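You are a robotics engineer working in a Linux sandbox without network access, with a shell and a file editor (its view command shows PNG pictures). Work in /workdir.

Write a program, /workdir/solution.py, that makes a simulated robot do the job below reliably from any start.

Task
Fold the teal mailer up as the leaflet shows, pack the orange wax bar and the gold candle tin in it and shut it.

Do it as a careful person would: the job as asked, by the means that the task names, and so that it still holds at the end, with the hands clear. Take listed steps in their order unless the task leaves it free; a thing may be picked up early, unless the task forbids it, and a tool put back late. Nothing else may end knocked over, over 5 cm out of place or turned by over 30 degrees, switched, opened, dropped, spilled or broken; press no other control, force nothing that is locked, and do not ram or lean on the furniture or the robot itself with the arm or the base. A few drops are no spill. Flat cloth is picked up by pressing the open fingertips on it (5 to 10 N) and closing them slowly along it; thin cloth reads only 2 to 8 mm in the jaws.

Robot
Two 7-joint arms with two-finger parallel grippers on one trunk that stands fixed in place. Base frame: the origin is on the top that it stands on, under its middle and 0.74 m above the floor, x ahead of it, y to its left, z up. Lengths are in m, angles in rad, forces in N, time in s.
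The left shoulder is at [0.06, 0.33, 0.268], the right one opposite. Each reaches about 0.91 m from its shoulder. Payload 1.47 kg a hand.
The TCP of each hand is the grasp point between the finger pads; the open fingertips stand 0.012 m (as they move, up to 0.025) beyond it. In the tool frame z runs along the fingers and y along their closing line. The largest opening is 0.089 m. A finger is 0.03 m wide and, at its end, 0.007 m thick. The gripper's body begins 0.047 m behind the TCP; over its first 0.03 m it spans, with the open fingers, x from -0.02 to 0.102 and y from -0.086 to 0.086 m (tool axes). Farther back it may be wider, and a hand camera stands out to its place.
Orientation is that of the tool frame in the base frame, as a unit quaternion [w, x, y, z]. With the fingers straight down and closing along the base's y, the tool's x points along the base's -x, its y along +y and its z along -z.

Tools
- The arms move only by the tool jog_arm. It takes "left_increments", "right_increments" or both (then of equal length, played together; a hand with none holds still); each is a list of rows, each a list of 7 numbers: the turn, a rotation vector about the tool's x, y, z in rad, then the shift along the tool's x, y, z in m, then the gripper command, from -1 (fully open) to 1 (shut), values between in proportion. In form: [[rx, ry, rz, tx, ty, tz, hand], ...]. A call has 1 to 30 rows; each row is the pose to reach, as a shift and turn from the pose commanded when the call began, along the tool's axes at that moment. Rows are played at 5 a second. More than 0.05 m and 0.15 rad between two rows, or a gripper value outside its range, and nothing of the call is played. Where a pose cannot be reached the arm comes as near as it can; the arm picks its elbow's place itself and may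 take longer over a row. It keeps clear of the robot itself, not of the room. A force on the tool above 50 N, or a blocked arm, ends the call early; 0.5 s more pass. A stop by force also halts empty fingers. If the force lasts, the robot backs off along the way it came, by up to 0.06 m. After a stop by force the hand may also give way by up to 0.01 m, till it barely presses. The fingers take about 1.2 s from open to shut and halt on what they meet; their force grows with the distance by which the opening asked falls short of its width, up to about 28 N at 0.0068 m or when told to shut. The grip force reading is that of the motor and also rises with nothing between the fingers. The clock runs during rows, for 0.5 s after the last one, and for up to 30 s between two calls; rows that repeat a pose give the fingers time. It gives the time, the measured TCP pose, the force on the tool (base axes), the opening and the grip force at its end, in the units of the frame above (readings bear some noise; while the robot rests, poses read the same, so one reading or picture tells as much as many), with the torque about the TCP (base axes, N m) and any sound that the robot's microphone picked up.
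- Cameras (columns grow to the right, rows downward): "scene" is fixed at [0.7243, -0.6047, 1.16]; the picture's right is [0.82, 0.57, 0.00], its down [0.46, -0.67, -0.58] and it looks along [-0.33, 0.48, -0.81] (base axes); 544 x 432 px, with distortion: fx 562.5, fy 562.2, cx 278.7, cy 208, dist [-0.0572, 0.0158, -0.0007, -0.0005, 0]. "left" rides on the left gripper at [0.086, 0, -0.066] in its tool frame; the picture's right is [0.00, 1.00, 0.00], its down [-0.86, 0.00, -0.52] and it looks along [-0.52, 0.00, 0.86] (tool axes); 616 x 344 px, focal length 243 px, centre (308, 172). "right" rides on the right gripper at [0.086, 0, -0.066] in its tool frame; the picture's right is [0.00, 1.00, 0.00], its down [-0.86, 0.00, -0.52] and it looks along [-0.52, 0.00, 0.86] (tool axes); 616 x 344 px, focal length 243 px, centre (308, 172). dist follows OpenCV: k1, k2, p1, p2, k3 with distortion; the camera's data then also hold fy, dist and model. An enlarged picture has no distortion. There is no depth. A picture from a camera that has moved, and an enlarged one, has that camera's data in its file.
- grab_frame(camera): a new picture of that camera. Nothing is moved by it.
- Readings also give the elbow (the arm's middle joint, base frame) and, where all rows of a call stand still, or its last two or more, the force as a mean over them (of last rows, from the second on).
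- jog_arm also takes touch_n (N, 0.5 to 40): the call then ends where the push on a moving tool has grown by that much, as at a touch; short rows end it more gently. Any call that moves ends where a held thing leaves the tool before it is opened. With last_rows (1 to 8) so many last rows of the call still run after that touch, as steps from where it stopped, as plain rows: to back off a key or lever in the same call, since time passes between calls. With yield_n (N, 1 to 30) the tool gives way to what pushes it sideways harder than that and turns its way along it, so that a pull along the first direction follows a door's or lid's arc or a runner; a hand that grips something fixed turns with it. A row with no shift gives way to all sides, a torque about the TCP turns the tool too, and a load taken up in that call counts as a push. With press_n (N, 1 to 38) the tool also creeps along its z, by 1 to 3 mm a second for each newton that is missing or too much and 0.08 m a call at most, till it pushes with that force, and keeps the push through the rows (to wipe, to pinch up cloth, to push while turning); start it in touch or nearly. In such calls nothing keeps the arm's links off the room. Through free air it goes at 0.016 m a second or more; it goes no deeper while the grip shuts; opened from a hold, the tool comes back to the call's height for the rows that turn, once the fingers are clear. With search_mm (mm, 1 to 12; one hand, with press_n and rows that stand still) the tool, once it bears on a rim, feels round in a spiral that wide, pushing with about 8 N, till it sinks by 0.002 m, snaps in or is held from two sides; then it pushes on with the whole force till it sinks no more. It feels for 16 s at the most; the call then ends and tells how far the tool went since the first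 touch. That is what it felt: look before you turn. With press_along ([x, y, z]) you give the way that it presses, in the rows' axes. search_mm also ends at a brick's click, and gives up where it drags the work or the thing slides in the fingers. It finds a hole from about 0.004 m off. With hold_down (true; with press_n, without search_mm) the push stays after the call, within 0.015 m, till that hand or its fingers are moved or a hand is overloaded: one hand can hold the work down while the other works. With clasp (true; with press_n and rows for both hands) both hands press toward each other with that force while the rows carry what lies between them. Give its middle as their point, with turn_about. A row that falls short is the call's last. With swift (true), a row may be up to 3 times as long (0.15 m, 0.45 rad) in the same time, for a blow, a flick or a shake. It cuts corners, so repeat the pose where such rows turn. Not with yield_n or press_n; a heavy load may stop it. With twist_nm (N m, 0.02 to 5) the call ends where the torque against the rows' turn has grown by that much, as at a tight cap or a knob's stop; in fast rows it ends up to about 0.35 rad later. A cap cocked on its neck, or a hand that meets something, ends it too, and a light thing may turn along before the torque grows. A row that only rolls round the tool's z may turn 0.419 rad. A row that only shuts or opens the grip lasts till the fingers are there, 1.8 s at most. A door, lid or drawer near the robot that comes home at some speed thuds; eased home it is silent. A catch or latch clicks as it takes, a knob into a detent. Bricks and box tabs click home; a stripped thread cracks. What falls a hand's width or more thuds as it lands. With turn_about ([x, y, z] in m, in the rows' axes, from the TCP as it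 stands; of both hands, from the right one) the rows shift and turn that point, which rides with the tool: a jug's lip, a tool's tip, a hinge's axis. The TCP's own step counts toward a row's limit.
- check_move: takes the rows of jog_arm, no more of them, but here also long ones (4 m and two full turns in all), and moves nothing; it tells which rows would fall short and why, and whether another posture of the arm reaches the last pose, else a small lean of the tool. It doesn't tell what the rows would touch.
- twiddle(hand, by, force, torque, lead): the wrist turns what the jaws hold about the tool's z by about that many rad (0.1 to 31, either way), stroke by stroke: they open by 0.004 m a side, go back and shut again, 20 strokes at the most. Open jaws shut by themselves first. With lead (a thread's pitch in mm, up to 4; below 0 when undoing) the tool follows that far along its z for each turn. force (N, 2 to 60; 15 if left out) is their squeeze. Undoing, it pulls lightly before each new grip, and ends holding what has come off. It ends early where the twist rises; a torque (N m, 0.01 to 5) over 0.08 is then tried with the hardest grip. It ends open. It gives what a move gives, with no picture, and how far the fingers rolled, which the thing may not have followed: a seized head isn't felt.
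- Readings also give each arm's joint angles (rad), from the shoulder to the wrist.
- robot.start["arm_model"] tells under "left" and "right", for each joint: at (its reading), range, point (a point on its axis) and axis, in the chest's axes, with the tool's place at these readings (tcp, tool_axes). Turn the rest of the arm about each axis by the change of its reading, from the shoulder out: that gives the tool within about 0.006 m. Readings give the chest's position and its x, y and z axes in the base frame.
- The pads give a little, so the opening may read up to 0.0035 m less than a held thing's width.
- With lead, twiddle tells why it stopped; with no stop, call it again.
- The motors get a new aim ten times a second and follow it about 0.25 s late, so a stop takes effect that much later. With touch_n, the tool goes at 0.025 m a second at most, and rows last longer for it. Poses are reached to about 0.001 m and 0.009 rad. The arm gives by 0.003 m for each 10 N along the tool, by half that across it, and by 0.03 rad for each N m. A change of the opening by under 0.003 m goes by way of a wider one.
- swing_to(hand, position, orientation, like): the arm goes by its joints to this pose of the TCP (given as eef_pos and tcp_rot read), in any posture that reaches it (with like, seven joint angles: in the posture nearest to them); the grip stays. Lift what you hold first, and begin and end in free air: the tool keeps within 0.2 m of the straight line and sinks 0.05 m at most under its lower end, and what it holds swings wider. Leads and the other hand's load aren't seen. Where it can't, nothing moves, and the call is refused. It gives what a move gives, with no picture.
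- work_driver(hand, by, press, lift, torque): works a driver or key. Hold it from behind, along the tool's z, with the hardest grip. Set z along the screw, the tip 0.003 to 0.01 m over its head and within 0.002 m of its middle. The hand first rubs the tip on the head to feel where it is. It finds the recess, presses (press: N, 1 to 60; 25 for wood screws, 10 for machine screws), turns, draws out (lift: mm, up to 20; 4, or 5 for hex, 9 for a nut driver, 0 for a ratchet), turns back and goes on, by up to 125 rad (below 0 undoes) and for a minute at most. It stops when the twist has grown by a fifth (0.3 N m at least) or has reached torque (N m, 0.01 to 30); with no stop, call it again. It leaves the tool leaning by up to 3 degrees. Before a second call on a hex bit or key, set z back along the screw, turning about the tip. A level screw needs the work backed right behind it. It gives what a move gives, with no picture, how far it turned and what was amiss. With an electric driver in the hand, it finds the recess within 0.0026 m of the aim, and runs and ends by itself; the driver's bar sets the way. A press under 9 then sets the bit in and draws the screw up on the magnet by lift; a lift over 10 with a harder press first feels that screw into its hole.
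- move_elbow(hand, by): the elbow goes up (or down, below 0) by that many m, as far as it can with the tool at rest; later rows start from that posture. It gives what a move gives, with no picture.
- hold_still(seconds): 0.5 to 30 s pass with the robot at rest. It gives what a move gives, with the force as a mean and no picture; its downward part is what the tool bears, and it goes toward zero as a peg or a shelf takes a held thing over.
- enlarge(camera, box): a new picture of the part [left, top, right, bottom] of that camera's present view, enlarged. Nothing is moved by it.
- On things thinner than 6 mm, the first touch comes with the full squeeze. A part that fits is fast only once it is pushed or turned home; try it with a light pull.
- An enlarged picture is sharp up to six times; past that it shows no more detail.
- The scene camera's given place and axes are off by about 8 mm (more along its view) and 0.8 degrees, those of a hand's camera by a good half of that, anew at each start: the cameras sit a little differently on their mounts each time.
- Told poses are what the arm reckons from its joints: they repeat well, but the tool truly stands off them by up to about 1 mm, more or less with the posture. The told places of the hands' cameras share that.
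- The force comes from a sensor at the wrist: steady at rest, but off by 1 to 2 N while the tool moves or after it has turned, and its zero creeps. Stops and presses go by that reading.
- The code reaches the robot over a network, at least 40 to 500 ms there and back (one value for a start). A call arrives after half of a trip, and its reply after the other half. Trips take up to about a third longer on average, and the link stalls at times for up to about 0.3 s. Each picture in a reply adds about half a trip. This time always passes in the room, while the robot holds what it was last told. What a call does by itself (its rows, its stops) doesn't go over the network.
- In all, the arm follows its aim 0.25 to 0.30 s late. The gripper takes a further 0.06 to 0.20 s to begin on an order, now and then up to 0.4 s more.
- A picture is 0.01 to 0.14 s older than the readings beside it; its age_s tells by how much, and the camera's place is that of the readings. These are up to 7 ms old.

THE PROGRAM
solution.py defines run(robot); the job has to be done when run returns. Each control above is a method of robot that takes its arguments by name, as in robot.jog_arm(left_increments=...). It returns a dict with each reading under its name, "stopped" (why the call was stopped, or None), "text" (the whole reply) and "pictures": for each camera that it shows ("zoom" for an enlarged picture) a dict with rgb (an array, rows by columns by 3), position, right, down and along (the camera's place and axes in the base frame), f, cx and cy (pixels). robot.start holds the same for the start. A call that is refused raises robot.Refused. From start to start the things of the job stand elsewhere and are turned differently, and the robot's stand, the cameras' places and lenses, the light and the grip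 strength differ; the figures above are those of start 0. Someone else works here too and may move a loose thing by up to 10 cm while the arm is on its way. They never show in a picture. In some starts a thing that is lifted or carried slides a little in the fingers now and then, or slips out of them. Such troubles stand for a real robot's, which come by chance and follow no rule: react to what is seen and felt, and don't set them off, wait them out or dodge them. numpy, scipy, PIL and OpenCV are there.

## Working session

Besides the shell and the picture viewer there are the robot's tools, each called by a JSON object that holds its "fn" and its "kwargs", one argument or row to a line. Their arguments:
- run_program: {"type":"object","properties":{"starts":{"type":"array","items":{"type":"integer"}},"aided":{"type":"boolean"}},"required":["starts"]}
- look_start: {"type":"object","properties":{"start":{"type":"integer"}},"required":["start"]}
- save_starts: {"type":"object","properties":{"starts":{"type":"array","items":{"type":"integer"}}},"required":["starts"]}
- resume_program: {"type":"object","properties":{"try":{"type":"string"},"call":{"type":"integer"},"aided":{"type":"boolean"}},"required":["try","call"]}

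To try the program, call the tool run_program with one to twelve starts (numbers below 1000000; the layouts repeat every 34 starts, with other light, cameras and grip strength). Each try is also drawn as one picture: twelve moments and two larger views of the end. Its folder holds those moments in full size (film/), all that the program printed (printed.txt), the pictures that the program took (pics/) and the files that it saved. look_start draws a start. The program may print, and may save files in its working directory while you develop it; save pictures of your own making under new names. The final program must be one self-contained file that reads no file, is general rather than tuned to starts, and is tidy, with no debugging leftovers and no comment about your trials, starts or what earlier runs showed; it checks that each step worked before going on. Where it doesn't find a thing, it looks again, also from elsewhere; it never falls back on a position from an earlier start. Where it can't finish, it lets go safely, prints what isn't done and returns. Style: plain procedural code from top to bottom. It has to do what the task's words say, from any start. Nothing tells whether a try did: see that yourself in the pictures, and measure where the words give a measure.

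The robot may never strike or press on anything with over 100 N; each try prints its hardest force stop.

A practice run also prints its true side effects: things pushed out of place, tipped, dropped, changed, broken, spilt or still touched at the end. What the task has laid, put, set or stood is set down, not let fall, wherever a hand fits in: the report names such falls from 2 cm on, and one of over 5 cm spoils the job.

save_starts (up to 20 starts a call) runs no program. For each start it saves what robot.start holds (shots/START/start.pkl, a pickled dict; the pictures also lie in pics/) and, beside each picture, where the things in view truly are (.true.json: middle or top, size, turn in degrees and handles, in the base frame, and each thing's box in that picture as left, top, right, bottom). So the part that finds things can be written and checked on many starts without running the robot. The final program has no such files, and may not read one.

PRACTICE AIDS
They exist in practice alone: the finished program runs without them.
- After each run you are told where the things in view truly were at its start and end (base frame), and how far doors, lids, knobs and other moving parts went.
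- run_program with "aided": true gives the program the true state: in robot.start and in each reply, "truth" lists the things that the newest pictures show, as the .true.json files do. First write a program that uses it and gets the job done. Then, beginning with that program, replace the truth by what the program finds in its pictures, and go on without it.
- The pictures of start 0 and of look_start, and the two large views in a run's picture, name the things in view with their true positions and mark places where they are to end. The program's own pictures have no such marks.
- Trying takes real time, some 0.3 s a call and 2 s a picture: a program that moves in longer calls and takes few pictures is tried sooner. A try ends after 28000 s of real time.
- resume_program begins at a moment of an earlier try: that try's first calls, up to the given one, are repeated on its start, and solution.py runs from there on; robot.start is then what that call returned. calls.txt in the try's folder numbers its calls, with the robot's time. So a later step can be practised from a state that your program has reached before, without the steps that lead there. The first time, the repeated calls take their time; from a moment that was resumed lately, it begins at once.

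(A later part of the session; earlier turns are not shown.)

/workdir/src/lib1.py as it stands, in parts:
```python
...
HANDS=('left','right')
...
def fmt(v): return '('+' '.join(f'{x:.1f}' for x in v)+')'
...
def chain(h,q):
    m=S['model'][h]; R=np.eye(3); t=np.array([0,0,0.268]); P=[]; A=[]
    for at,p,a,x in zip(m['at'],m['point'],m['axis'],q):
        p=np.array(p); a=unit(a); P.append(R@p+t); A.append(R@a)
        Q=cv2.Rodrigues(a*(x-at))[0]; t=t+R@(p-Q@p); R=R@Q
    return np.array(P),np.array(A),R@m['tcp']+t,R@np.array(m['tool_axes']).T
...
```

View /workdir/view/a.png

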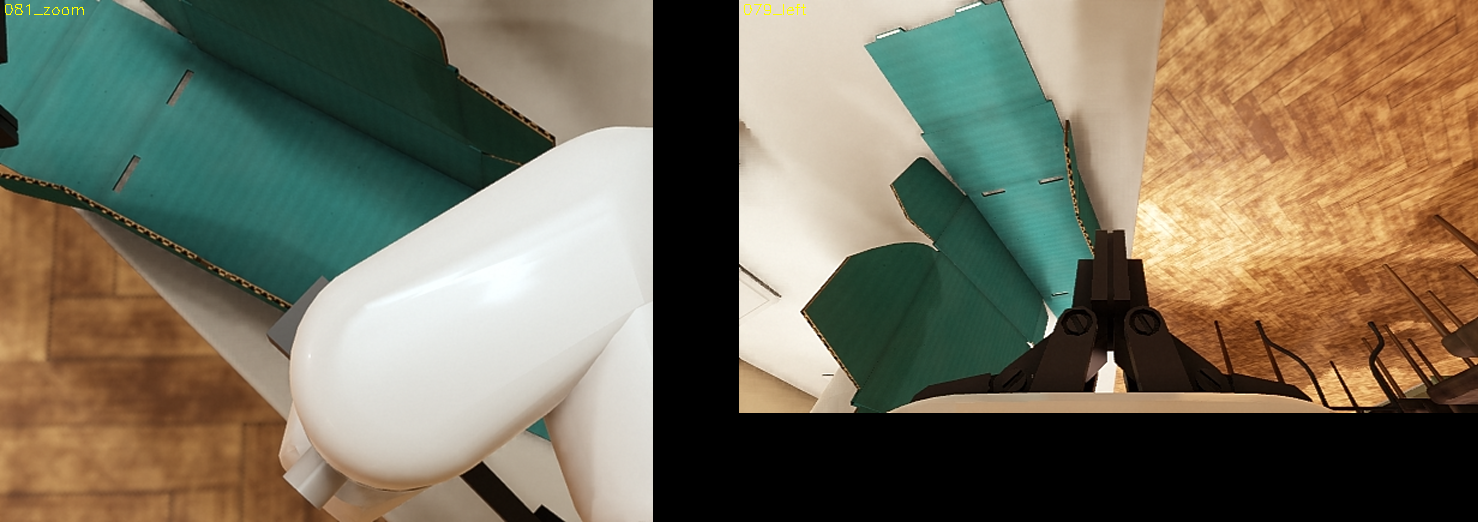

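```bash
cd /workdir && cat > tools/fitik.py <<'EOF'
import sys,json,glob; sys.path.insert(0,'src')
from lib1 import *
def follow(h,q,p,R,w=np.ones(7),n=3):
    for i in range(n):
        Pn,A,t,Q=chain(h,q); e=np.r_[p-t,0.3*Rot.from_matrix(R@Q.T).as_rotvec()]
        J=np.vstack([np.cross(A,t-Pn).T,0.3*A.T])*w
        q=q+w*(J.T@np.linalg.solve(J@J.T+1e-5*np.eye(6),e))
    return q
for run in sys.argv[1:]:
    prev=None
    for l in open(glob.glob(f'runs/{run}*/log.jsonl')[0]):
        d=json.loads(l); r=d['r']
        if 'left_eef_pos' not in r: continue
        if prev and d['name']=='jog_arm':
            for h in HANDS:
                if h+'_increments' in d['args']:
                    q0=np.array(prev[h+'_joint angles']); q=q0.copy(); _,_,p0,R0=chain(h,q)
                    for row in d['args'][h+'_increments']: q=follow(h,q,p0+R0@row[3:6],R0@Rot.from_rotvec(row[:3]).as_matrix())
                    q1=np.array(r[h+'_joint angles'])
                    if np.abs(q1-q0).max()>0.4: print(run,d['n'],h[0],len(d['args'][h+'_increments']),fmt(q0),fmt(q1),np.round(q1-q,2))
        prev=r
EOF
python tools/fitik.py 023 026 029 | cut -c1-170
```

```text
023 3 l 13 (0.3 -0.3 0.0 2.5 0.0 1.0 0.3) (0.4 -0.1 0.7 2.5 0.1 0.7 2.5) [-0.01 -0.    0.01  0.01  0.   -0.01 -0.  ]
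023 6 l 20 (0.4 0.2 0.7 2.5 -0.0 0.6 2.6) (0.5 0.7 0.4 1.7 -0.2 0.9 2.5) [ 0.02 -0.01 -0.03  0.    0.02 -0.   -0.02]
023 12 l 7 (0.5 0.6 0.5 1.9 -0.2 0.9 2.5) (0.6 0.3 0.3 2.4 -0.4 0.2 2.8) [ 0.   -0.   -0.    0.    0.01 -0.   -0.02]
023 12 r 7 (0.1 -0.2 0.0 2.4 0.0 1.0 0.1) (0.2 1.0 0.1 1.0 0.2 1.9 0.4) [-0.   -0.01  0.    0.01 -0.01 -0.01  0.  ]
023 15 r 27 (0.2 1.0 0.1 1.4 0.2 1.5 0.3) (0.2 0.6 0.2 1.8 0.2 1.5 0.4) [-0.    0.    0.   -0.01 -0.    0.    0.  ]
023 20 l 5 (0.6 0.1 0.4 2.4 -0.1 0.3 2.5) (0.4 -0.1 0.2 2.4 0.4 0.8 1.8) [ 0.04 -0.   -0.03  0.   -0.01 -0.    0.01]
023 21 r 16 (0.2 0.7 0.1 1.4 0.2 1.8 0.4) (0.4 0.1 0.1 2.5 -0.0 0.5 2.2) [-0.01  0.    0.01 -0.01  0.    0.01 -0.  ]
023 25 r 30 (0.4 -0.1 0.1 2.5 0.0 0.8 2.0) (1.8 -1.5 -0.8 3.2 -0.8 1.5 -0.2) [ 0.44 -0.21 -0.58 -0.05 -0.57  0.27  0.44]
023 26 r 9 (1.8 -1.5 -0.8 3.2 -0.8 1.5 -0.2) (2.4 -1.5 -1.2 3.1 -1.2 1.5 -0.7) [ 0.12 -0.22 -0.15 -0.02 -0.15  0.24  0.1 ]
023 27 l 15 (0.4 -0.1 0.2 2.4 0.4 0.8 1.8) (0.5 0.5 0.4 2.0 0.3 0.6 0.6) [-0.01  0.    0.01 -0.   -0.01  0.    0.  ]
026 2 l 5 (0.6 0.1 0.4 2.4 -0.1 0.3 2.5) (0.6 0.5 0.3 1.9 -0.2 0.7 2.5) [ 0.01 -0.   -0.01 -0.    0.01  0.01 -0.  ]
026 5 r 27 (0.1 -0.4 0.1 2.7 0.1 0.9 0.3) (1.4 -0.7 0.8 2.8 -0.2 1.2 -1.1) [ 0.01  0.01 -0.    0.   -0.01 -0.    0.01]
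026 6 l 13 (0.6 0.6 0.2 1.8 -0.2 0.8 2.5) (0.5 1.2 0.3 0.8 0.1 1.7 2.3) [ 0.   -0.01 -0.01  0.02  0.01 -0.01 -0.01]
026 12 l 21 (0.5 0.9 0.4 1.3 0.1 1.4 2.3) (0.4 0.6 0.6 1.9 -0.3 0.9 1.1) [ 0.01 -0.01 -0.01  0.    0.01 -0.01 -0.01]
026 16 r 5 (1.0 -0.8 0.4 3.1 -0.7 0.8 -1.3) (0.4 -0.3 0.8 3.0 -1.4 0.5 -0.6) [ 0.07  0.03 -0.07 -0.   -0.02  0.04  0.01]
026 23 r 3 (0.4 -0.3 0.8 3.0 -1.5 0.5 -0.6) (1.5 -0.5 0.3 3.0 -0.9 0.9 -0.7) [ 0.37  0.13 -0.45 -0.03 -0.3   0.15  0.21]
026 26 l 14 (0.4 0.4 0.6 1.9 -0.2 1.0 1.1) (0.6 0.6 0.3 1.7 -0.2 0.9 2.5) [-0.01  0.    0.01 -0.   -0.    0.   -0.  ]
026 28 l 4 (0.6 0.6 0.3 1.7 -0.2 0.8 2.5) (0.5 0.9 0.3 1.2 -0.0 1.3 2.3) [ 0.   -0.01 -0.01  0.01  0.   -0.01 -0.  ]
026 30 l 8 (0.5 0.9 0.3 1.2 -0.0 1.3 2.3) (0.9 0.5 0.0 2.0 -0.6 0.5 2.9) [ 0.01  0.   -0.01 -0.    0.01 -0.   -0.01]
026 32 l 7 (0.9 0.5 0.0 2.0 -0.6 0.5 2.9) (0.6 0.5 0.3 1.7 -0.2 1.0 2.5) [-0.02 -0.    0.02  0.   -0.02 -0.01  0.01]
029 5 r 13 (1.4 -0.8 0.7 2.9 -0.3 1.1 -1.1) (0.1 -0.3 1.1 2.9 -1.8 0.4 -0.2) [ 0.35  0.86 -0.39 -0.05 -0.58  0.85  0.23]
029 6 r 8 (0.1 -0.3 1.1 2.9 -1.8 0.4 -0.2) (-0.1 -0.1 0.9 2.8 -1.4 0.2 -0.9) [ 0.02  0.   -0.02  0.    0.02  0.   -0.02]
029 7 r 2 (-0.1 -0.1 0.9 2.8 -1.4 0.2 -0.9) (-0.0 -0.1 0.8 2.8 -1.0 0.2 -1.4) [ 0.02 -0.01 -0.01  0.    0.    0.    0.01]
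029 11 r 7 (-0.0 -0.1 0.8 2.8 -1.0 0.2 -1.4) (0.1 -0.3 1.1 2.9 -1.8 0.4 -0.2) [ 0.01  0.02 -0.03 -0.   -0.02  0.01  0.01]
029 12 l 3 (0.1 0.3 0.7 2.5 1.6 0.3 0.8) (0.0 -0.2 0.7 2.6 1.2 0.6 1.2) [ 0.02  0.02 -0.01  0.01  0.01 -0.03 -0.01]
029 12 r 3 (0.1 -0.3 1.1 2.9 -1.8 0.4 -0.2) (-0.0 -1.3 1.4 2.8 -2.0 -0.6 0.4) [-0.62 -0.67  0.46 -0.28 -1.01 -0.91  1.17]
029 13 l 30 (0.0 -0.2 0.7 2.6 1.2 0.6 1.2) (-0.2 -0.3 0.7 2.5 0.6 0.8 1.7) [-0.01  0.01  0.01 -0.01 -0.    0.01 -0.  ]
029 13 r 30 (-0.0 -1.3 1.4 2.8 -2.0 -0.6 0.4) (-1.8 -0.9 1.5 1.8 -2.3 -1.5 2.4) [ 0.08  0.34  0.22 -0.05 -0.26  0.26  0.22]
029 14 r 15 (-1.8 -0.9 1.5 1.8 -2.3 -1.5 2.4) (-1.9 -1.1 1.4 1.9 -2.0 -1.7 3.1) [ 0.02  0.02 -0.07 -0.21 -0.18 -0.04 -0.74]
029 19 l 6 (-0.2 -0.3 0.7 2.5 0.6 0.8 1.7) (0.0 0.5 0.7 2.0 -0.0 0.7 2.2) [ 0.05 -0.02 -0.05  0.    0.05 -0.01 -0.04]
029 20 l 19 (0.0 0.5 0.7 2.0 -0.0 0.7 2.2) (-0.1 0.5 0.9 2.2 -0.2 0.6 1.6) [-0.01  0.01  0.01 -0.   -0.01  0.    0.01]
029 22 l 10 (-0.1 0.5 0.9 2.2 -0.2 0.6 1.6) (-0.1 0.2 0.9 2.2 0.2 0.8 2.1) [ 0.01 -0.   -0.01 -0.    0.    0.01  0.  ]
029 23 l 8 (-0.1 0.2 0.9 2.2 0.2 0.8 2.1) (0.0 -0.1 1.0 2.7 2.0 0.4 0.7) [ 0.13  0.04 -0.13 -0.01  0.   -0.03 -0.03]
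029 24 l 28 (0.0 -0.1 1.0 2.7 2.0 0.4 0.7) (0.2 0.5 0.6 2.0 0.1 1.0 0.9) [ 0.02 -0.01 -0.03  0.    0.02  0.   -0.01]
029 26 l 14 (0.2 0.5 0.6 2.0 0.1 1.0 0.9) (-0.1 0.1 0.7 2.4 0.7 0.9 1.0) [-0.01 -0.    0.01  0.    0.   -0.   -0.  ]
029 27 l 7 (-0.1 0.1 0.7 2.4 0.7 0.9 1.0) (-0.1 -0.2 0.9 2.4 0.4 0.8 2.1) [ 0.01  0.   -0.01  0.   -0.01 -0.    0.  ]
```

```bash
cd /workdir && ls && ls src tools && cat src/lib1.py
```

```text
__pycache__
pics
runs
shots
solution.py
src
start0
tools
view
src:
e1.py
e10.py
e11.py
e12.py
e13.py
e14.py
e15.py
e2.py
e3.py
e4.py
e5.py
e6.py
e7.py
e8.py
e9.py
lib0.py
lib1.py
steps.py

tools:
b
fitik.py
hand.py
m.py
parts.py
rect.py
s
summ.py
import numpy as np, cv2, json, pickle
from scipy.spatial.transform import Rotation as Rot
np.set_printoptions(precision=4,suppress=True,linewidth=200)
HANDS=('left','right')
S={}
UP=np.array([0,0,1.])
def unit(v):
    v=np.array(v,float); return v/np.linalg.norm(v)
def turn(axis,deg): return Rot.from_rotvec(unit(axis)*np.radians(deg)).as_matrix()
def frame(z,x):
    z=unit(z); x=unit(np.array(x,float)-z*np.dot(x,z)); return np.column_stack([x,np.cross(z,x),z])
def measured(h):
    r=S['r']; q=r[h+'_tcp_rot']
    return np.array(r[h+'_eef_pos']),Rot.from_quat([q[1],q[2],q[3],q[0]]).as_matrix()
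def begin(robot):
    S['robot']=robot; S['r']=robot.start; S['truth']={}; S['n']=0
    if 'left_eef_pos' not in S['r']: S['r']=robot.hold_still(seconds=0.5); S['n']+=1
    note(S['r'])
    for h in HANDS:
        S[h]=measured(h)+(S['r'][h+'_finger_gap'] if S['r'][h+'_gripper_force']<3 else 0,)
def say(*a):
    with open('say.txt','a') as f: print(*a,file=f)
def fmt(v): return '('+' '.join(f'{x:.1f}' for x in v)+')'
def note(r):
    for t in r.get('truth') or []: t['n']=S['n']; S['truth'][t['name'].replace('teal mailer ','')]=t
def call(name,**k):
    r=getattr(S['robot'],name)(**k); S['n']+=1; note(r)
    if 'left_eef_pos' in r: S['r']=r
    with open('log.jsonl','a') as f: f.write(json.dumps({'n':S['n'],'name':name,'args':k,'r':{a:b for a,b in r.items() if a!='pictures'}})+'\n')
    return r
SH={'front wall':'F','back wall':'B','left front ear':'lfe','right front ear':'rfe','left back ear':'lbe','right back ear':'rbe','left outer wall':'lo','left wall top':'lt','left inner wall':'li','right outer wall':'ro','right wall top':'rt','right inner wall':'ri','lid':'lid','left lid wing':'lw','right lid wing':'rw','tuck flap':'tk'}
def angles():
    T=S['truth']
    s=' '.join(f"{v}={T[k]['now']:.0f}{'' if T[k]['n']==S['n'] else '?'}" for k,v in SH.items() if k in T and abs(T[k]['now'])>1.5)
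    if 'teal mailer' in T: m=T['teal mailer']; s+=" M%.0f,%.0f,%.0f"%tuple(np.array(m['centre'])*1000)+f" {m['yaw']:.0f}"+(f" t{m['tilt']}" if m['tilt'] else '')
    return s
def grip(gap): return float(np.clip(1-2*gap/0.089,-1,1))
def play(paths,**opt):
    n=max(len(p) for p in paths.values())
    paths={h:list(p)+[p[-1]]*(n-len(p)) for h,p in paths.items()}
    for i in range(0,n,30):
        args={}
        for h,path in paths.items():
            p0,R0,_=S[h]
            args[h+'_increments']=[[*map(float,Rot.from_matrix(R0.T@R).as_rotvec()),*map(float,R0.T@(p-p0)),grip(g)] for p,R,g in path[i:i+30]]
        r=call('jog_arm',**args,**opt)
        msg=''
        for h,path in paths.items():
            S[h]=path[i:i+30][-1]
            p,R=measured(h)
            e=(p-S[h][0])*1000; er=Rot.from_matrix(R@S[h][1].T).as_rotvec()*1000
            msg+=f" {h[0]} e{fmt(S['box'][1].T@e)}"+(f" r{fmt(er)}" if np.linalg.norm(er)>20 else '')+(f" g{r[h+'_finger_gap']*1000:.1f}" if abs(r[h+'_finger_gap']-S[h][2])>0.0007 else '')
            if r['stopped'] or 'press_n' in opt or 'yield_n' in opt or any(k.startswith(h+' hand out of') for k in r): S[h]=(p,R,S[h][2])
        for h in HANDS: msg+=f" F{h[0]}{fmt(S['box'][1].T@r[h+'_force'])}"
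        if S.get('joints'): msg+=' '+fmt(r[S['joints']+'_joint angles'])
        extra=[l.split(': ',1)[-1] for l in r['text'].split('\n') if 'out of reach' in l or not l.startswith(('left','right','chest','time_s','hardest','stop'))]
        say(S['n'],r['time_s'],msg,'|',angles(),(r['stopped'] or '').split('; the commanded')[0],extra or '')
        if r['stopped'] and 'held thing' in r['stopped']:
            k=max(0,i+int(r['stopped'].split('row ')[1].split()[0])-1) if 'in row' in r['stopped'] else min(n,i+30)-1
            m=max(len(line(S[h],p[k])) for h,p in paths.items())
            return play({h:line(S[h],p[k],n=m)+p[k+1:] for h,p in paths.items()},**opt)
        if r['stopped'] and 'limit' in r['stopped']: raise SystemExit
        if r['stopped']: break
    return r
def line(a,b,speed=0.2,spin=0.65,n=None):
    rv=Rot.from_matrix(a[1].T@b[1]).as_rotvec()
    n=n or int(max(np.linalg.norm(b[0]-a[0])/speed,np.linalg.norm(rv)/spin)*5)+1
    return [(a[0]+(b[0]-a[0])*k/n,a[1]@Rot.from_rotvec(rv*k/n).as_matrix(),b[2]) for k in range(1,n+1)]
def route(h,poses,speed=0.2):
    path=[]; a=S[h]
    for b in poses:
        b=(np.array(b[0],float),b[1],b[2]); path+=line(a,b,speed); a=b
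    return path
def go(h,*poses,speed=0.2,**opt): return play({h:route(h,poses,speed)},**opt)
def both(l,r,speed=0.2,**opt): return play({'left':route('left',l,speed),'right':route('right',r,speed)},**opt)
def reach(gap):
    y=gap/2+0.026-0.035
    return np.sqrt(0.055**2-y*y)-0.042+0.012
def tip(p,R,gap=0.0): return (np.array(p,float)-R[:,2]*reach(gap),R,gap)
def project(cam,P):
    d=np.atleast_2d(P)-cam['position']; z=d@cam['along']; x=d@cam['right']/z; y=d@cam['down']/z
    if cam.get('dist') is not None:
        k1,k2,p1,p2,k3=cam['dist']; r2=x*x+y*y; s=1+k1*r2+k2*r2**2+k3*r2**3
        x,y=x*s+2*p1*x*y+p2*(r2+2*x*x),y*s+p1*(r2+2*y*y)+2*p2*x*y
    return np.stack([cam['cx']+cam['f']*x,cam['cy']+cam.get('fy',cam['f'])*y],-1)
def snap(c): return call('grab_frame',camera=c)['pictures'][c]
def zoom(P,half):
    cam=S.get('scene') or snap('scene'); S['scene']=cam
    u,v=project(cam,P)[0]; w=half*cam['f']/np.linalg.norm(np.array(P)-cam['position'])
    return call('enlarge',camera='scene',box=[int(max(0,u-w)),int(max(0,v-w*.8)),int(min(544,u+w)),int(min(432,v+w*.8))])['pictures']['zoom']
def true_box():
    T=S['truth']; m=T['teal mailer']; c=np.array(m['centre']); a=np.radians(m['yaw'])
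    L={'front wall':(0,-56.5),'back wall':(0,56.5),'left outer wall':(-98.3,0),'right outer wall':(98.3,0)}
    A=[(0,0)]; B=[c[:2]]
    for k,v in L.items():
        if k in T and T[k]['n']==m['n']: A.append(v); B.append(T[k]['pivot'][:2])
    A=np.array(A)/1000; B=np.array(B)
    if len(A)>=4:
        a0=A-A.mean(0); b0=B-B.mean(0); a=(a+np.arctan2((a0[:,0]*b0[:,1]-a0[:,1]*b0[:,0]).sum(),(a0*b0).sum()))/2
    R=turn(UP,np.degrees(a)); c[:2]=B.mean(0)-R[:2,:2]@A.mean(0); c[2]=0
    S['box']=(c,R)
def W(u,v,z): return S['box'][0]+S['box'][1]@np.array([u,v,z])/1000
def D(u,v,z): return S['box'][1]@unit([u,v,z])
def sin(d): return np.sin(np.radians(d))
def cos(d): return np.cos(np.radians(d))
def chain(h,q):
    m=S['model'][h]; R=np.eye(3); t=np.array([0,0,0.268]); P=[]; A=[]
    for at,p,a,x in zip(m['at'],m['point'],m['axis'],q):
        p=np.array(p); a=unit(a); P.append(R@p+t); A.append(R@a)
        Q=cv2.Rodrigues(a*(x-at))[0]; t=t+R@(p-Q@p); R=R@Q
    return np.array(P),np.array(A),R@m['tcp']+t,R@np.array(m['tool_axes']).T
def ik(h,p,R,q3=0.0,q0=None):
    s=1 if h=='left' else -1
    w=p-R[:,2]*0.25; az=np.arctan2(w[1]-s*0.33,w[0]-0.06)
    q=np.array([-s*az,0.2,q3,2.2,0,0.8,0]) if q0 is None else np.array(q0,float)
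    if q0 is None:
        R0=chain(h,q)[3]; q[6]=-s*np.arctan2(R[:,0]@R0[:,1],R[:,0]@R0[:,0])
    q[2]=q3
    for i in range(80):
        P,A,t,Q=chain(h,q); e=np.r_[p-t,0.3*Rot.from_matrix(R@Q.T).as_rotvec()]
        if np.abs(e).max()<1e-4: break
        J=np.vstack([np.cross(A,t-P).T,0.3*A.T]); J[:,2]=0
        d=J.T@np.linalg.solve(J@J.T+1e-4*np.eye(6),e); q+=d*min(1,0.4/np.abs(d).max())
    q[6]=(q[6]+np.pi)%(2*np.pi)-np.pi
    return q,np.abs(e).max()
def swing(h,pose,q3=0):
    q,e=ik(h,pose[0],pose[1],q3); x,y,z,w=Rot.from_matrix(pose[1]).as_quat()
    r=call('swing_to',hand=h,position=list(map(float,pose[0])),orientation=[w,x,y,z],like=q.tolist())
    S[h]=(np.array(pose[0]),pose[1],S[h][2])
    say(S['n'],r['time_s'],'swing',h,np.round(q,2),r[h+'_joint angles'],np.round((measured(h)[0]-pose[0])*1000,1),r['stopped'])
def O(cam,lu=0,lv=0):
    """hand with camera toward box direction cam (deg from +u), leaning lu toward +u and lv toward +v"""
    z=-D(np.tan(np.radians(lu)),np.tan(np.radians(lv)),1)
    ax=np.cross(-UP,z); n=np.linalg.norm(ax)
    T=turn(ax,np.degrees(np.arctan2(n,-z[2]))) if n>1e-9 else np.eye(3)
    return T@frame(-UP,D(cos(cam),sin(cam),0))
S['model']={'left': {'at': [0.69202, -0.24749, -0.2447, 2.09666, -0.06231, 1.28578, -2.66878], 'range': [[-3.05433, 3.05433], [-2.02458, 2.05949], [-3.05433, 3.05433], [-0.05236, 3.15905], [-3.05433, 3.05433], [-1.65806, 3.10669], [-3.05433, 3.05433]], 'point': [[0.06, 0.33, 0.0], [0.06, 0.33, 0.0], [0.0048, 0.3758, 0.2841], [0.0509, 0.3541, 0.2966], [0.3652, 0.199, 0.2745], [0.3652, 0.199, 0.2745], [0.4329, 0.1645, 0.1775]], 'axis': [[0.0, 0.0, -1.0], [0.6382, 0.7699, 0.0], [0.1885, -0.1563, -0.9696], [0.4383, 0.8969, -0.0593], [-0.8547, 0.4363, 0.2812], [0.4548, 0.8906, 0.0004], [-0.0001, -0.0004, 1.0]],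 'slides': [False, False, False, False, False, False, False], 'tcp': [0.4329, 0.1645, 0.0277], 'tool_axes': [[-1.0, -0.0007, -0.0001], [-0.0007, 1.0, 0.0004], [0.0001, 0.0004, -1.0]]}, 'right': {'at': [1.43379, -0.44611, -0.85329, 2.0848, -0.33807, 1.37218, -2.44014], 'range': [[-3.05433, 3.05433], [-2.02458, 2.05949], [-3.05433, 3.05433], [-0.05236, 3.15905], [-3.05433, 3.05433], [-1.65806, 3.10669], [-3.05433, 3.05433]], 'point': [[0.06, -0.33, 0.0], [0.06, -0.33, 0.0], [0.0427, -0.4552, 0.2644], [0.0862, -0.4298, 0.2792], [0.3704, -0.2237, 0.2837], [0.3704, -0.2237, 0.2837], [0.4286, -0.1746, 0.1867]], 'axis': [[0.0, 0.0, 1.0], [-0.9906, 0.1366, 0.0], [-0.0589, -0.4275, 0.9021], [-0.5585, 0.7631, 0.3251], [0.7495, 0.6322, -0.1964], [-0.6448, 0.7644, -0.0002], [0.0008, 0.0005, -1.0]], 'slides': [False, False, False, False, False, False, False], 'tcp': [0.4287, -0.1745, 0.0369], 'tool_axes': [[-1.0, 0.0007, -0.0008], [0.0007, 1.0, 0.0005], [0.0008, 0.0005, -1.0]]}}

def at(p,R,gap,x=0,y=0,z=0):
    """pose with the point (x,y,z mm; from the middle of the fingertips, tool axes) at p"""
    return (np.array(p,float)-R@np.array([x/1000,y/1000,z/1000+reach(gap)]),R,gap)
def ang(n): return S['truth'][{v:k for k,v in SH.items()}[n]]['now']

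def P(u,v,z,R,gap=0,x=0,y=0,zz=0): return at(W(u,v,z),R,gap/1000,x,y,zz)
def now(h):
    p,R,g=S[h]; return S['box'][1].T@(p+R[:,2]*reach(g)-S['box'][0])*1000
def rel(h,du=0,dv=0,dz=0,gap=None):
    u,v,z=now(h); return P(u+du,v+dv,z+dz,S[h][1],S[h][2]*1000 if gap is None else gap)
def touch(p,n,R,gap=0):
    """shut fingertip touching the face with outward normal n (box axes) near p"""
    n=np.array(n,float); m=R.T@S['box'][1]@n
    return P(*(np.array(p,float)+n*(15*abs(m[0])+6.5*abs(m[1]))),R,gap)
def wait(s): r=call('hold_still',seconds=s); say(S['n'],r['time_s'],'wait',angles())
def drag(x,y,yaw,depth=3,speed=0.1,gain=1.0):
    true_box(); c,R=S['box']
    Rl,Rr=O(-90,10),O(-90,-10)
    both([P(110,0,25,Rl)],[P(-110,0,25,Rr)])
    both([P(110,0,4-depth,Rl)],[P(-110,0,4-depth,Rr)],speed=0.03)
    a=np.degrees(np.arctan2(R[1,0],R[0,0]))
    S['box']=(c+(np.array([x,y,0])-c)*gain,turn(UP,a+(yaw-a)*gain))
    Rl,Rr=O(-90,10),O(-90,-10)
    both([P(110,0,4-depth,Rl)],[P(-110,0,4-depth,Rr)],speed=speed)
    both([P(110,0,25,Rl)],[P(-110,0,25,Rr)]); t=S['box'][0]; true_box()
    say('drag ratio',(S['box'][0]-c)@(t-c)/((t-c)@(t-c)))
```

```bash
cd /workdir && cat src/steps.py && cat src/e13.py src/e14.py && cat tools/b tools/s tools/m.py tools/fitik.py
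```

```text
def drag(x,y,speed=0.05,depth=2.5):
    true_box(); c,R=S['box']; d=R.T@(np.array([x,y,0])-c)*1000
    slip=d*0.65; k=min(1,120/abs(slip[0]+1e-6),70/abs(slip[1]+1e-6)); a=-slip*k/2; b=a+(d+slip)*k
    Rl=O(0,0,-10)
    go('left',P(a[0],a[1],15,Rl)); go('left',P(a[0],a[1],4-depth,Rl),speed=0.03)
    go('left',P(b[0],b[1],4-depth,Rl),speed=speed); go('left',rel('left',dz=20))
    true_box(); t=R@d*k/1000*1.65
    say('drag ratio',(S['box'][0]-c)@t/(t@t))
def front_wall():
    Rh=O(0,15,10)
    both([P(10,30,20,Rh,0,15)],[P(-22,-170,60,O(-90,0,-45))])
    go('left',P(10,30,-9,Rh,0,15),speed=0.03); true_box()
    def face(a,r): return (-22,-56.5-r*cos(a)-1.5*sin(a),1.5+r*sin(a)-1.5*cos(a)),(0,-sin(a),-cos(a))
    R=O(-90,0,-45)
    def push(a):
        if a<=45: return P(*face(a,62.5)[0],R,0,-15,0,-14)
        return P(*face(a,48.5)[0],R,0,-15) if a<=120 else touch(*face(a,44),R)
    go('right',P(-22,-135,-22,R,0,-15),push(-8))
    go('right',*[push(a) for a in range(0,131,5)],speed=0.1)
    go('right',*[push(a) for a in range(135,171,5)],speed=0.05)
    wait(6)
    go('right',*[push(a) for a in range(160,60,-10)],speed=0.1)
    both([rel('left',dz=90)],[rel('right',dv=-20,dz=80)]); true_box()
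def pinch_front(h,u):
    R=O(-180 if h=='right' else 0)
    go(h,P(u,-59,85,R,36),P(u,-59,28,R,36))
    go(h,P(u,-56.5,28,R,36),P(u,-56.5,28,R,0))
def press(h,force=22):
    p,R,g=S[h]; way=0.4*unit([0.06-p[0],(0.33 if h=='left' else -0.33)-p[1],0])-UP
    for i in range(3):
        lack=force-S['r'][h+'_force'][2]
        if lack<4: break
        go(h,(S[h][0]+way*lack/2200,R,g),speed=0.03)
def where(h,x=0,y=0):
    p,R=measured(h); return S['box'][1].T@(p+R@[x/1000,y/1000,reach(S[h][2])]-S['box'][0])*1000
def overfold(h,s,push,goal):
    a=135
    for i in range(5):
        u,v,z=where(h,-15); got=np.degrees(np.arctan2(z-1.5,s*v-56.5))+1.5
        say('got',got)
        if got>goal-1 or np.linalg.norm(S['r'][h+'_force'])>26: break
        a+=min(8,goal-got); go(h,push(a),speed=0.03)
    wait(6)
def about(pose,point,axis,deg):
    T=turn(axis,deg); return (point+T@(pose[0]-point),T@pose[1],pose[2])
def carry(h,x,y,yaw):
    c,B=S['box']; N=turn(UP,yaw); S['box']=(np.array([x,y,0]),N); p,R,g=S[h]
    go(h,(S['box'][0]+N@B.T@(p-c),N@B.T@R,g),speed=0.06)
def back_wall(edge,y):
    go('right',P(-150,-20,130,O(-90)))
    pinch_front('left',35); carry('left',edge-0.018,y,90)
    def tilt(pose,t,v=-58): return about(pose,W(0,v,0),D(1,0,0),t)
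    def face(a,r): return (15,56.5+r*cos(a)+1.5*sin(a),1.5+r*sin(a)-1.5*cos(a)),(0,sin(a),-cos(a))
    R=O(90,0,45)
    def held(): return P(35,-56.5,28,O(0),0)
    def under(): return tilt(P(*face(45,205)[0],R,0,-15),-32)
    go('right',P(-60,180,130,O(0)),P(15,300,150,R))
    go('left',*[tilt(held(),t,-18) for t in range(3,40,3)])
    go('right',tilt(under(),32,-18))
    go('left',tilt(held(),32,-18))
    S['box'][0][0]=edge-0.062
    both([tilt(held(),32)],[tilt(under(),32)],speed=0.05); zoom(W(0,100,80),0.3)
def back_wall2():
    def tilt(pose,t,v=-58): return about(pose,W(0,v,0),D(1,0,0),t)
    def face(a,r): return (np.interp(a,[45,90],[15,70]),56.5+r*cos(a)+1.5*sin(a),1.5+r*sin(a)-1.5*cos(a))
    Rh=O(0,35)
    go('left',*[tilt(P(35,-56.5,z,O(0),36),32) for z in (28,28,100)],P(135,-24,90,Rh,0,15),P(135,-24,35,Rh,0,15))
    go('left',P(135,-24,15,Rh,0,15),P(135,-22,4,Rh,0,15),speed=0.04); press('left'); true_box()
    def push(a):
        R=O(90,np.interp(a,[45,90,140],[0,-15,-5]),np.interp(a,[115,145],[45,20]))
        return P(*face(a,np.interp(a,[45,80,95],[205,140,52])),R,0,-15)
    go('right',*[push(a) for a in (50,55,60,65,70,75,80,83,86,89,92,95)],speed=0.1)
    if ang('B')<20: return False
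    go('right',*[push(a) for a in range(100,136,5)],speed=0.1)
    overfold('right',1,push,147)
    go('right',*[push(a) for a in range(140,99,-10)],speed=0.1)
    both([rel('left',du=20,dz=110)],[rel('right',dv=60,dz=30)]); true_box()
    return True
def ears(h,s):
    def pt(e,a,r): return (s*(94.9+r*cos(a)+1.5*sin(a)),e*(58.5-r*sin(a)+1.5*cos(a)),40),(s*sin(a),e*cos(a),0)
    def side(cam): return cam if s>0 else -180-cam
    def front(a): return touch(*pt(-1,a,np.interp(a,[0,90],[40,32])),O(side(np.interp(a,[60,140],[0,-50])),s*12,-12))
    def back(a):
        d=np.interp(a,[20,110],[0,-85]); l=np.tan(np.radians(np.interp(a,[20,110],[38,25])))
        return touch(*pt(1,a,np.interp(a,[0,90],[44,32])),O(side(d),s*np.degrees(np.arctan(l*cos(d))),np.degrees(np.arctan(l*sin(d)))))
    def up(p,du,dv,dz): return (p[0]+D(du,dv,dz)*np.linalg.norm([du,dv,dz])/1000,p[1],p[2])
    go(h,up(front(-45),0,0,45),front(-45))
    go(h,*[front(a) for a in range(-30,151,10)],speed=0.1); wait(4)
    go(h,*[front(a) for a in range(140,69,-10)],up(front(65),0,0,50))
    go(h,P(s*185,40,80,back(0)[1]),up(back(-40),s*45,0,5),back(-40))
    go(h,*[back(a) for a in range(-30,151,10)],speed=0.1); wait(4)
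    go(h,*[back(a) for a in range(140,69,-10)],up(back(65),s*20,-20,50))
def run(robot):
    begin(robot); true_box()
    swing('left',(np.array([0.40,0.2,0.2]),O(-90),0.089))
    swing('right',(np.array([0.45,-0.3,0.2]),O(-90),0.089))
    go('left',P(30,0,80,O(0)))
    drag(0.355,-0.10); drag(0.355,-0.10)
    front_wall()
    place(0.355,-0.13,90)
    back_wall()
def run(robot):
    begin(robot); S['box']=(np.array([0.338,-0.13,0]),turn(UP,90))
    back_wall2()
    S['joints']='right'
    both([P(220,-60,150,O(0,15))],[P(20,150,280,O(90,0,10)),P(-40,0,280,O(0)),P(-60,-90,200,O(-90)),P(-60,-80,120,O(-180,-15))])
    R=O(-180,-15); u=-50
    go('right',P(u,-59,85,R,36),P(u,-59,28,R,36))
    go('right',P(u,-56.5,28,R,36),P(u,-56.5,28,R,0))
    carry('right',0.325,-0.15,90); go('right',rel('right',dz=-3)); true_box()
    S['joints']='left'
    ears('left',1)
    go('left',P(150,-30,140,O(0,10))); snap('left'); zoom(W(50,0,30),0.18)
#!/bin/bash
cd /workdir; cat src/lib1.py src/steps.py src/$1.py > solution.py; python -m py_compile solution.py
#!/bin/bash
d=$(ls -dt /workdir/runs/* | head -1); echo $d; date +%T; cat $(find $d -name say.txt) | cut -c1-${1:-330}
import sys,glob,cv2,numpy as np,os
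# m.py run cols scale pattern...
run=sorted(glob.glob(f'/workdir/runs/{sys.argv[1]}*'))[-1] if sys.argv[1]!='l' else sorted(glob.glob('/workdir/runs/*'),key=os.path.getmtime)[-1]
cols=int(sys.argv[2]); sc=float(sys.argv[3]); F=[]
for p in sys.argv[4:]: F+=sorted(glob.glob(f'{run}/{p}*.png' if '/' in p else f'{run}/pics/{p}*.png'))
I=[]
for f in F:
    im=cv2.imread(f); im=cv2.resize(im,None,fx=sc,fy=sc,interpolation=cv2.INTER_AREA if sc<1 else cv2.INTER_CUBIC); cv2.putText(im,os.path.basename(f)[:-4],(3,14),0,0.5,(0,255,255),1); I.append(im)
h=max(i.shape[0] for i in I); w=max(i.shape[1] for i in I); rows=(len(I)+cols-1)//cols
O=np.zeros((rows*h,cols*w,3),np.uint8)
for k,i in enumerate(I): O[k//cols*h:k//cols*h+i.shape[0],k%cols*w:k%cols*w+i.shape[1]]=i
cv2.imwrite('/workdir/view/a.png',O); print(run,len(I),O.shape)
import sys,json,glob; sys.path.insert(0,'src')
from lib1 import *
def follow(h,q,p,R,w=np.ones(7),n=3):
    for i in range(n):
        Pn,A,t,Q=chain(h,q); e=np.r_[p-t,0.3*Rot.from_matrix(R@Q.T).as_rotvec()]
        J=np.vstack([np.cross(A,t-Pn).T,0.3*A.T])*w
        q=q+w*(J.T@np.linalg.solve(J@J.T+1e-5*np.eye(6),e))
    return q
for run in sys.argv[1:]:
    prev=None
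    for l in open(glob.glob(f'runs/{run}*/log.jsonl')[0]):
        d=json.loads(l); r=d['r']
        if 'left_eef_pos' not in r: continue
        if prev and d['name']=='jog_arm':
            for h in HANDS:
                if h+'_increments' in d['args']:
                    q0=np.array(prev[h+'_joint angles']); q=q0.copy(); _,_,p0,R0=chain(h,q)
                    for row in d['args'][h+'_increments']: q=follow(h,q,p0+R0@row[3:6],R0@Rot.from_rotvec(row[:3]).as_matrix())
                    q1=np.array(r[h+'_joint angles'])
                    if np.abs(q1-q0).max()>0.4: print(run,d['n'],h[0],len(d['args'][h+'_increments']),fmt(q0),fmt(q1),np.round(q1-q,2))
        prev=r
```

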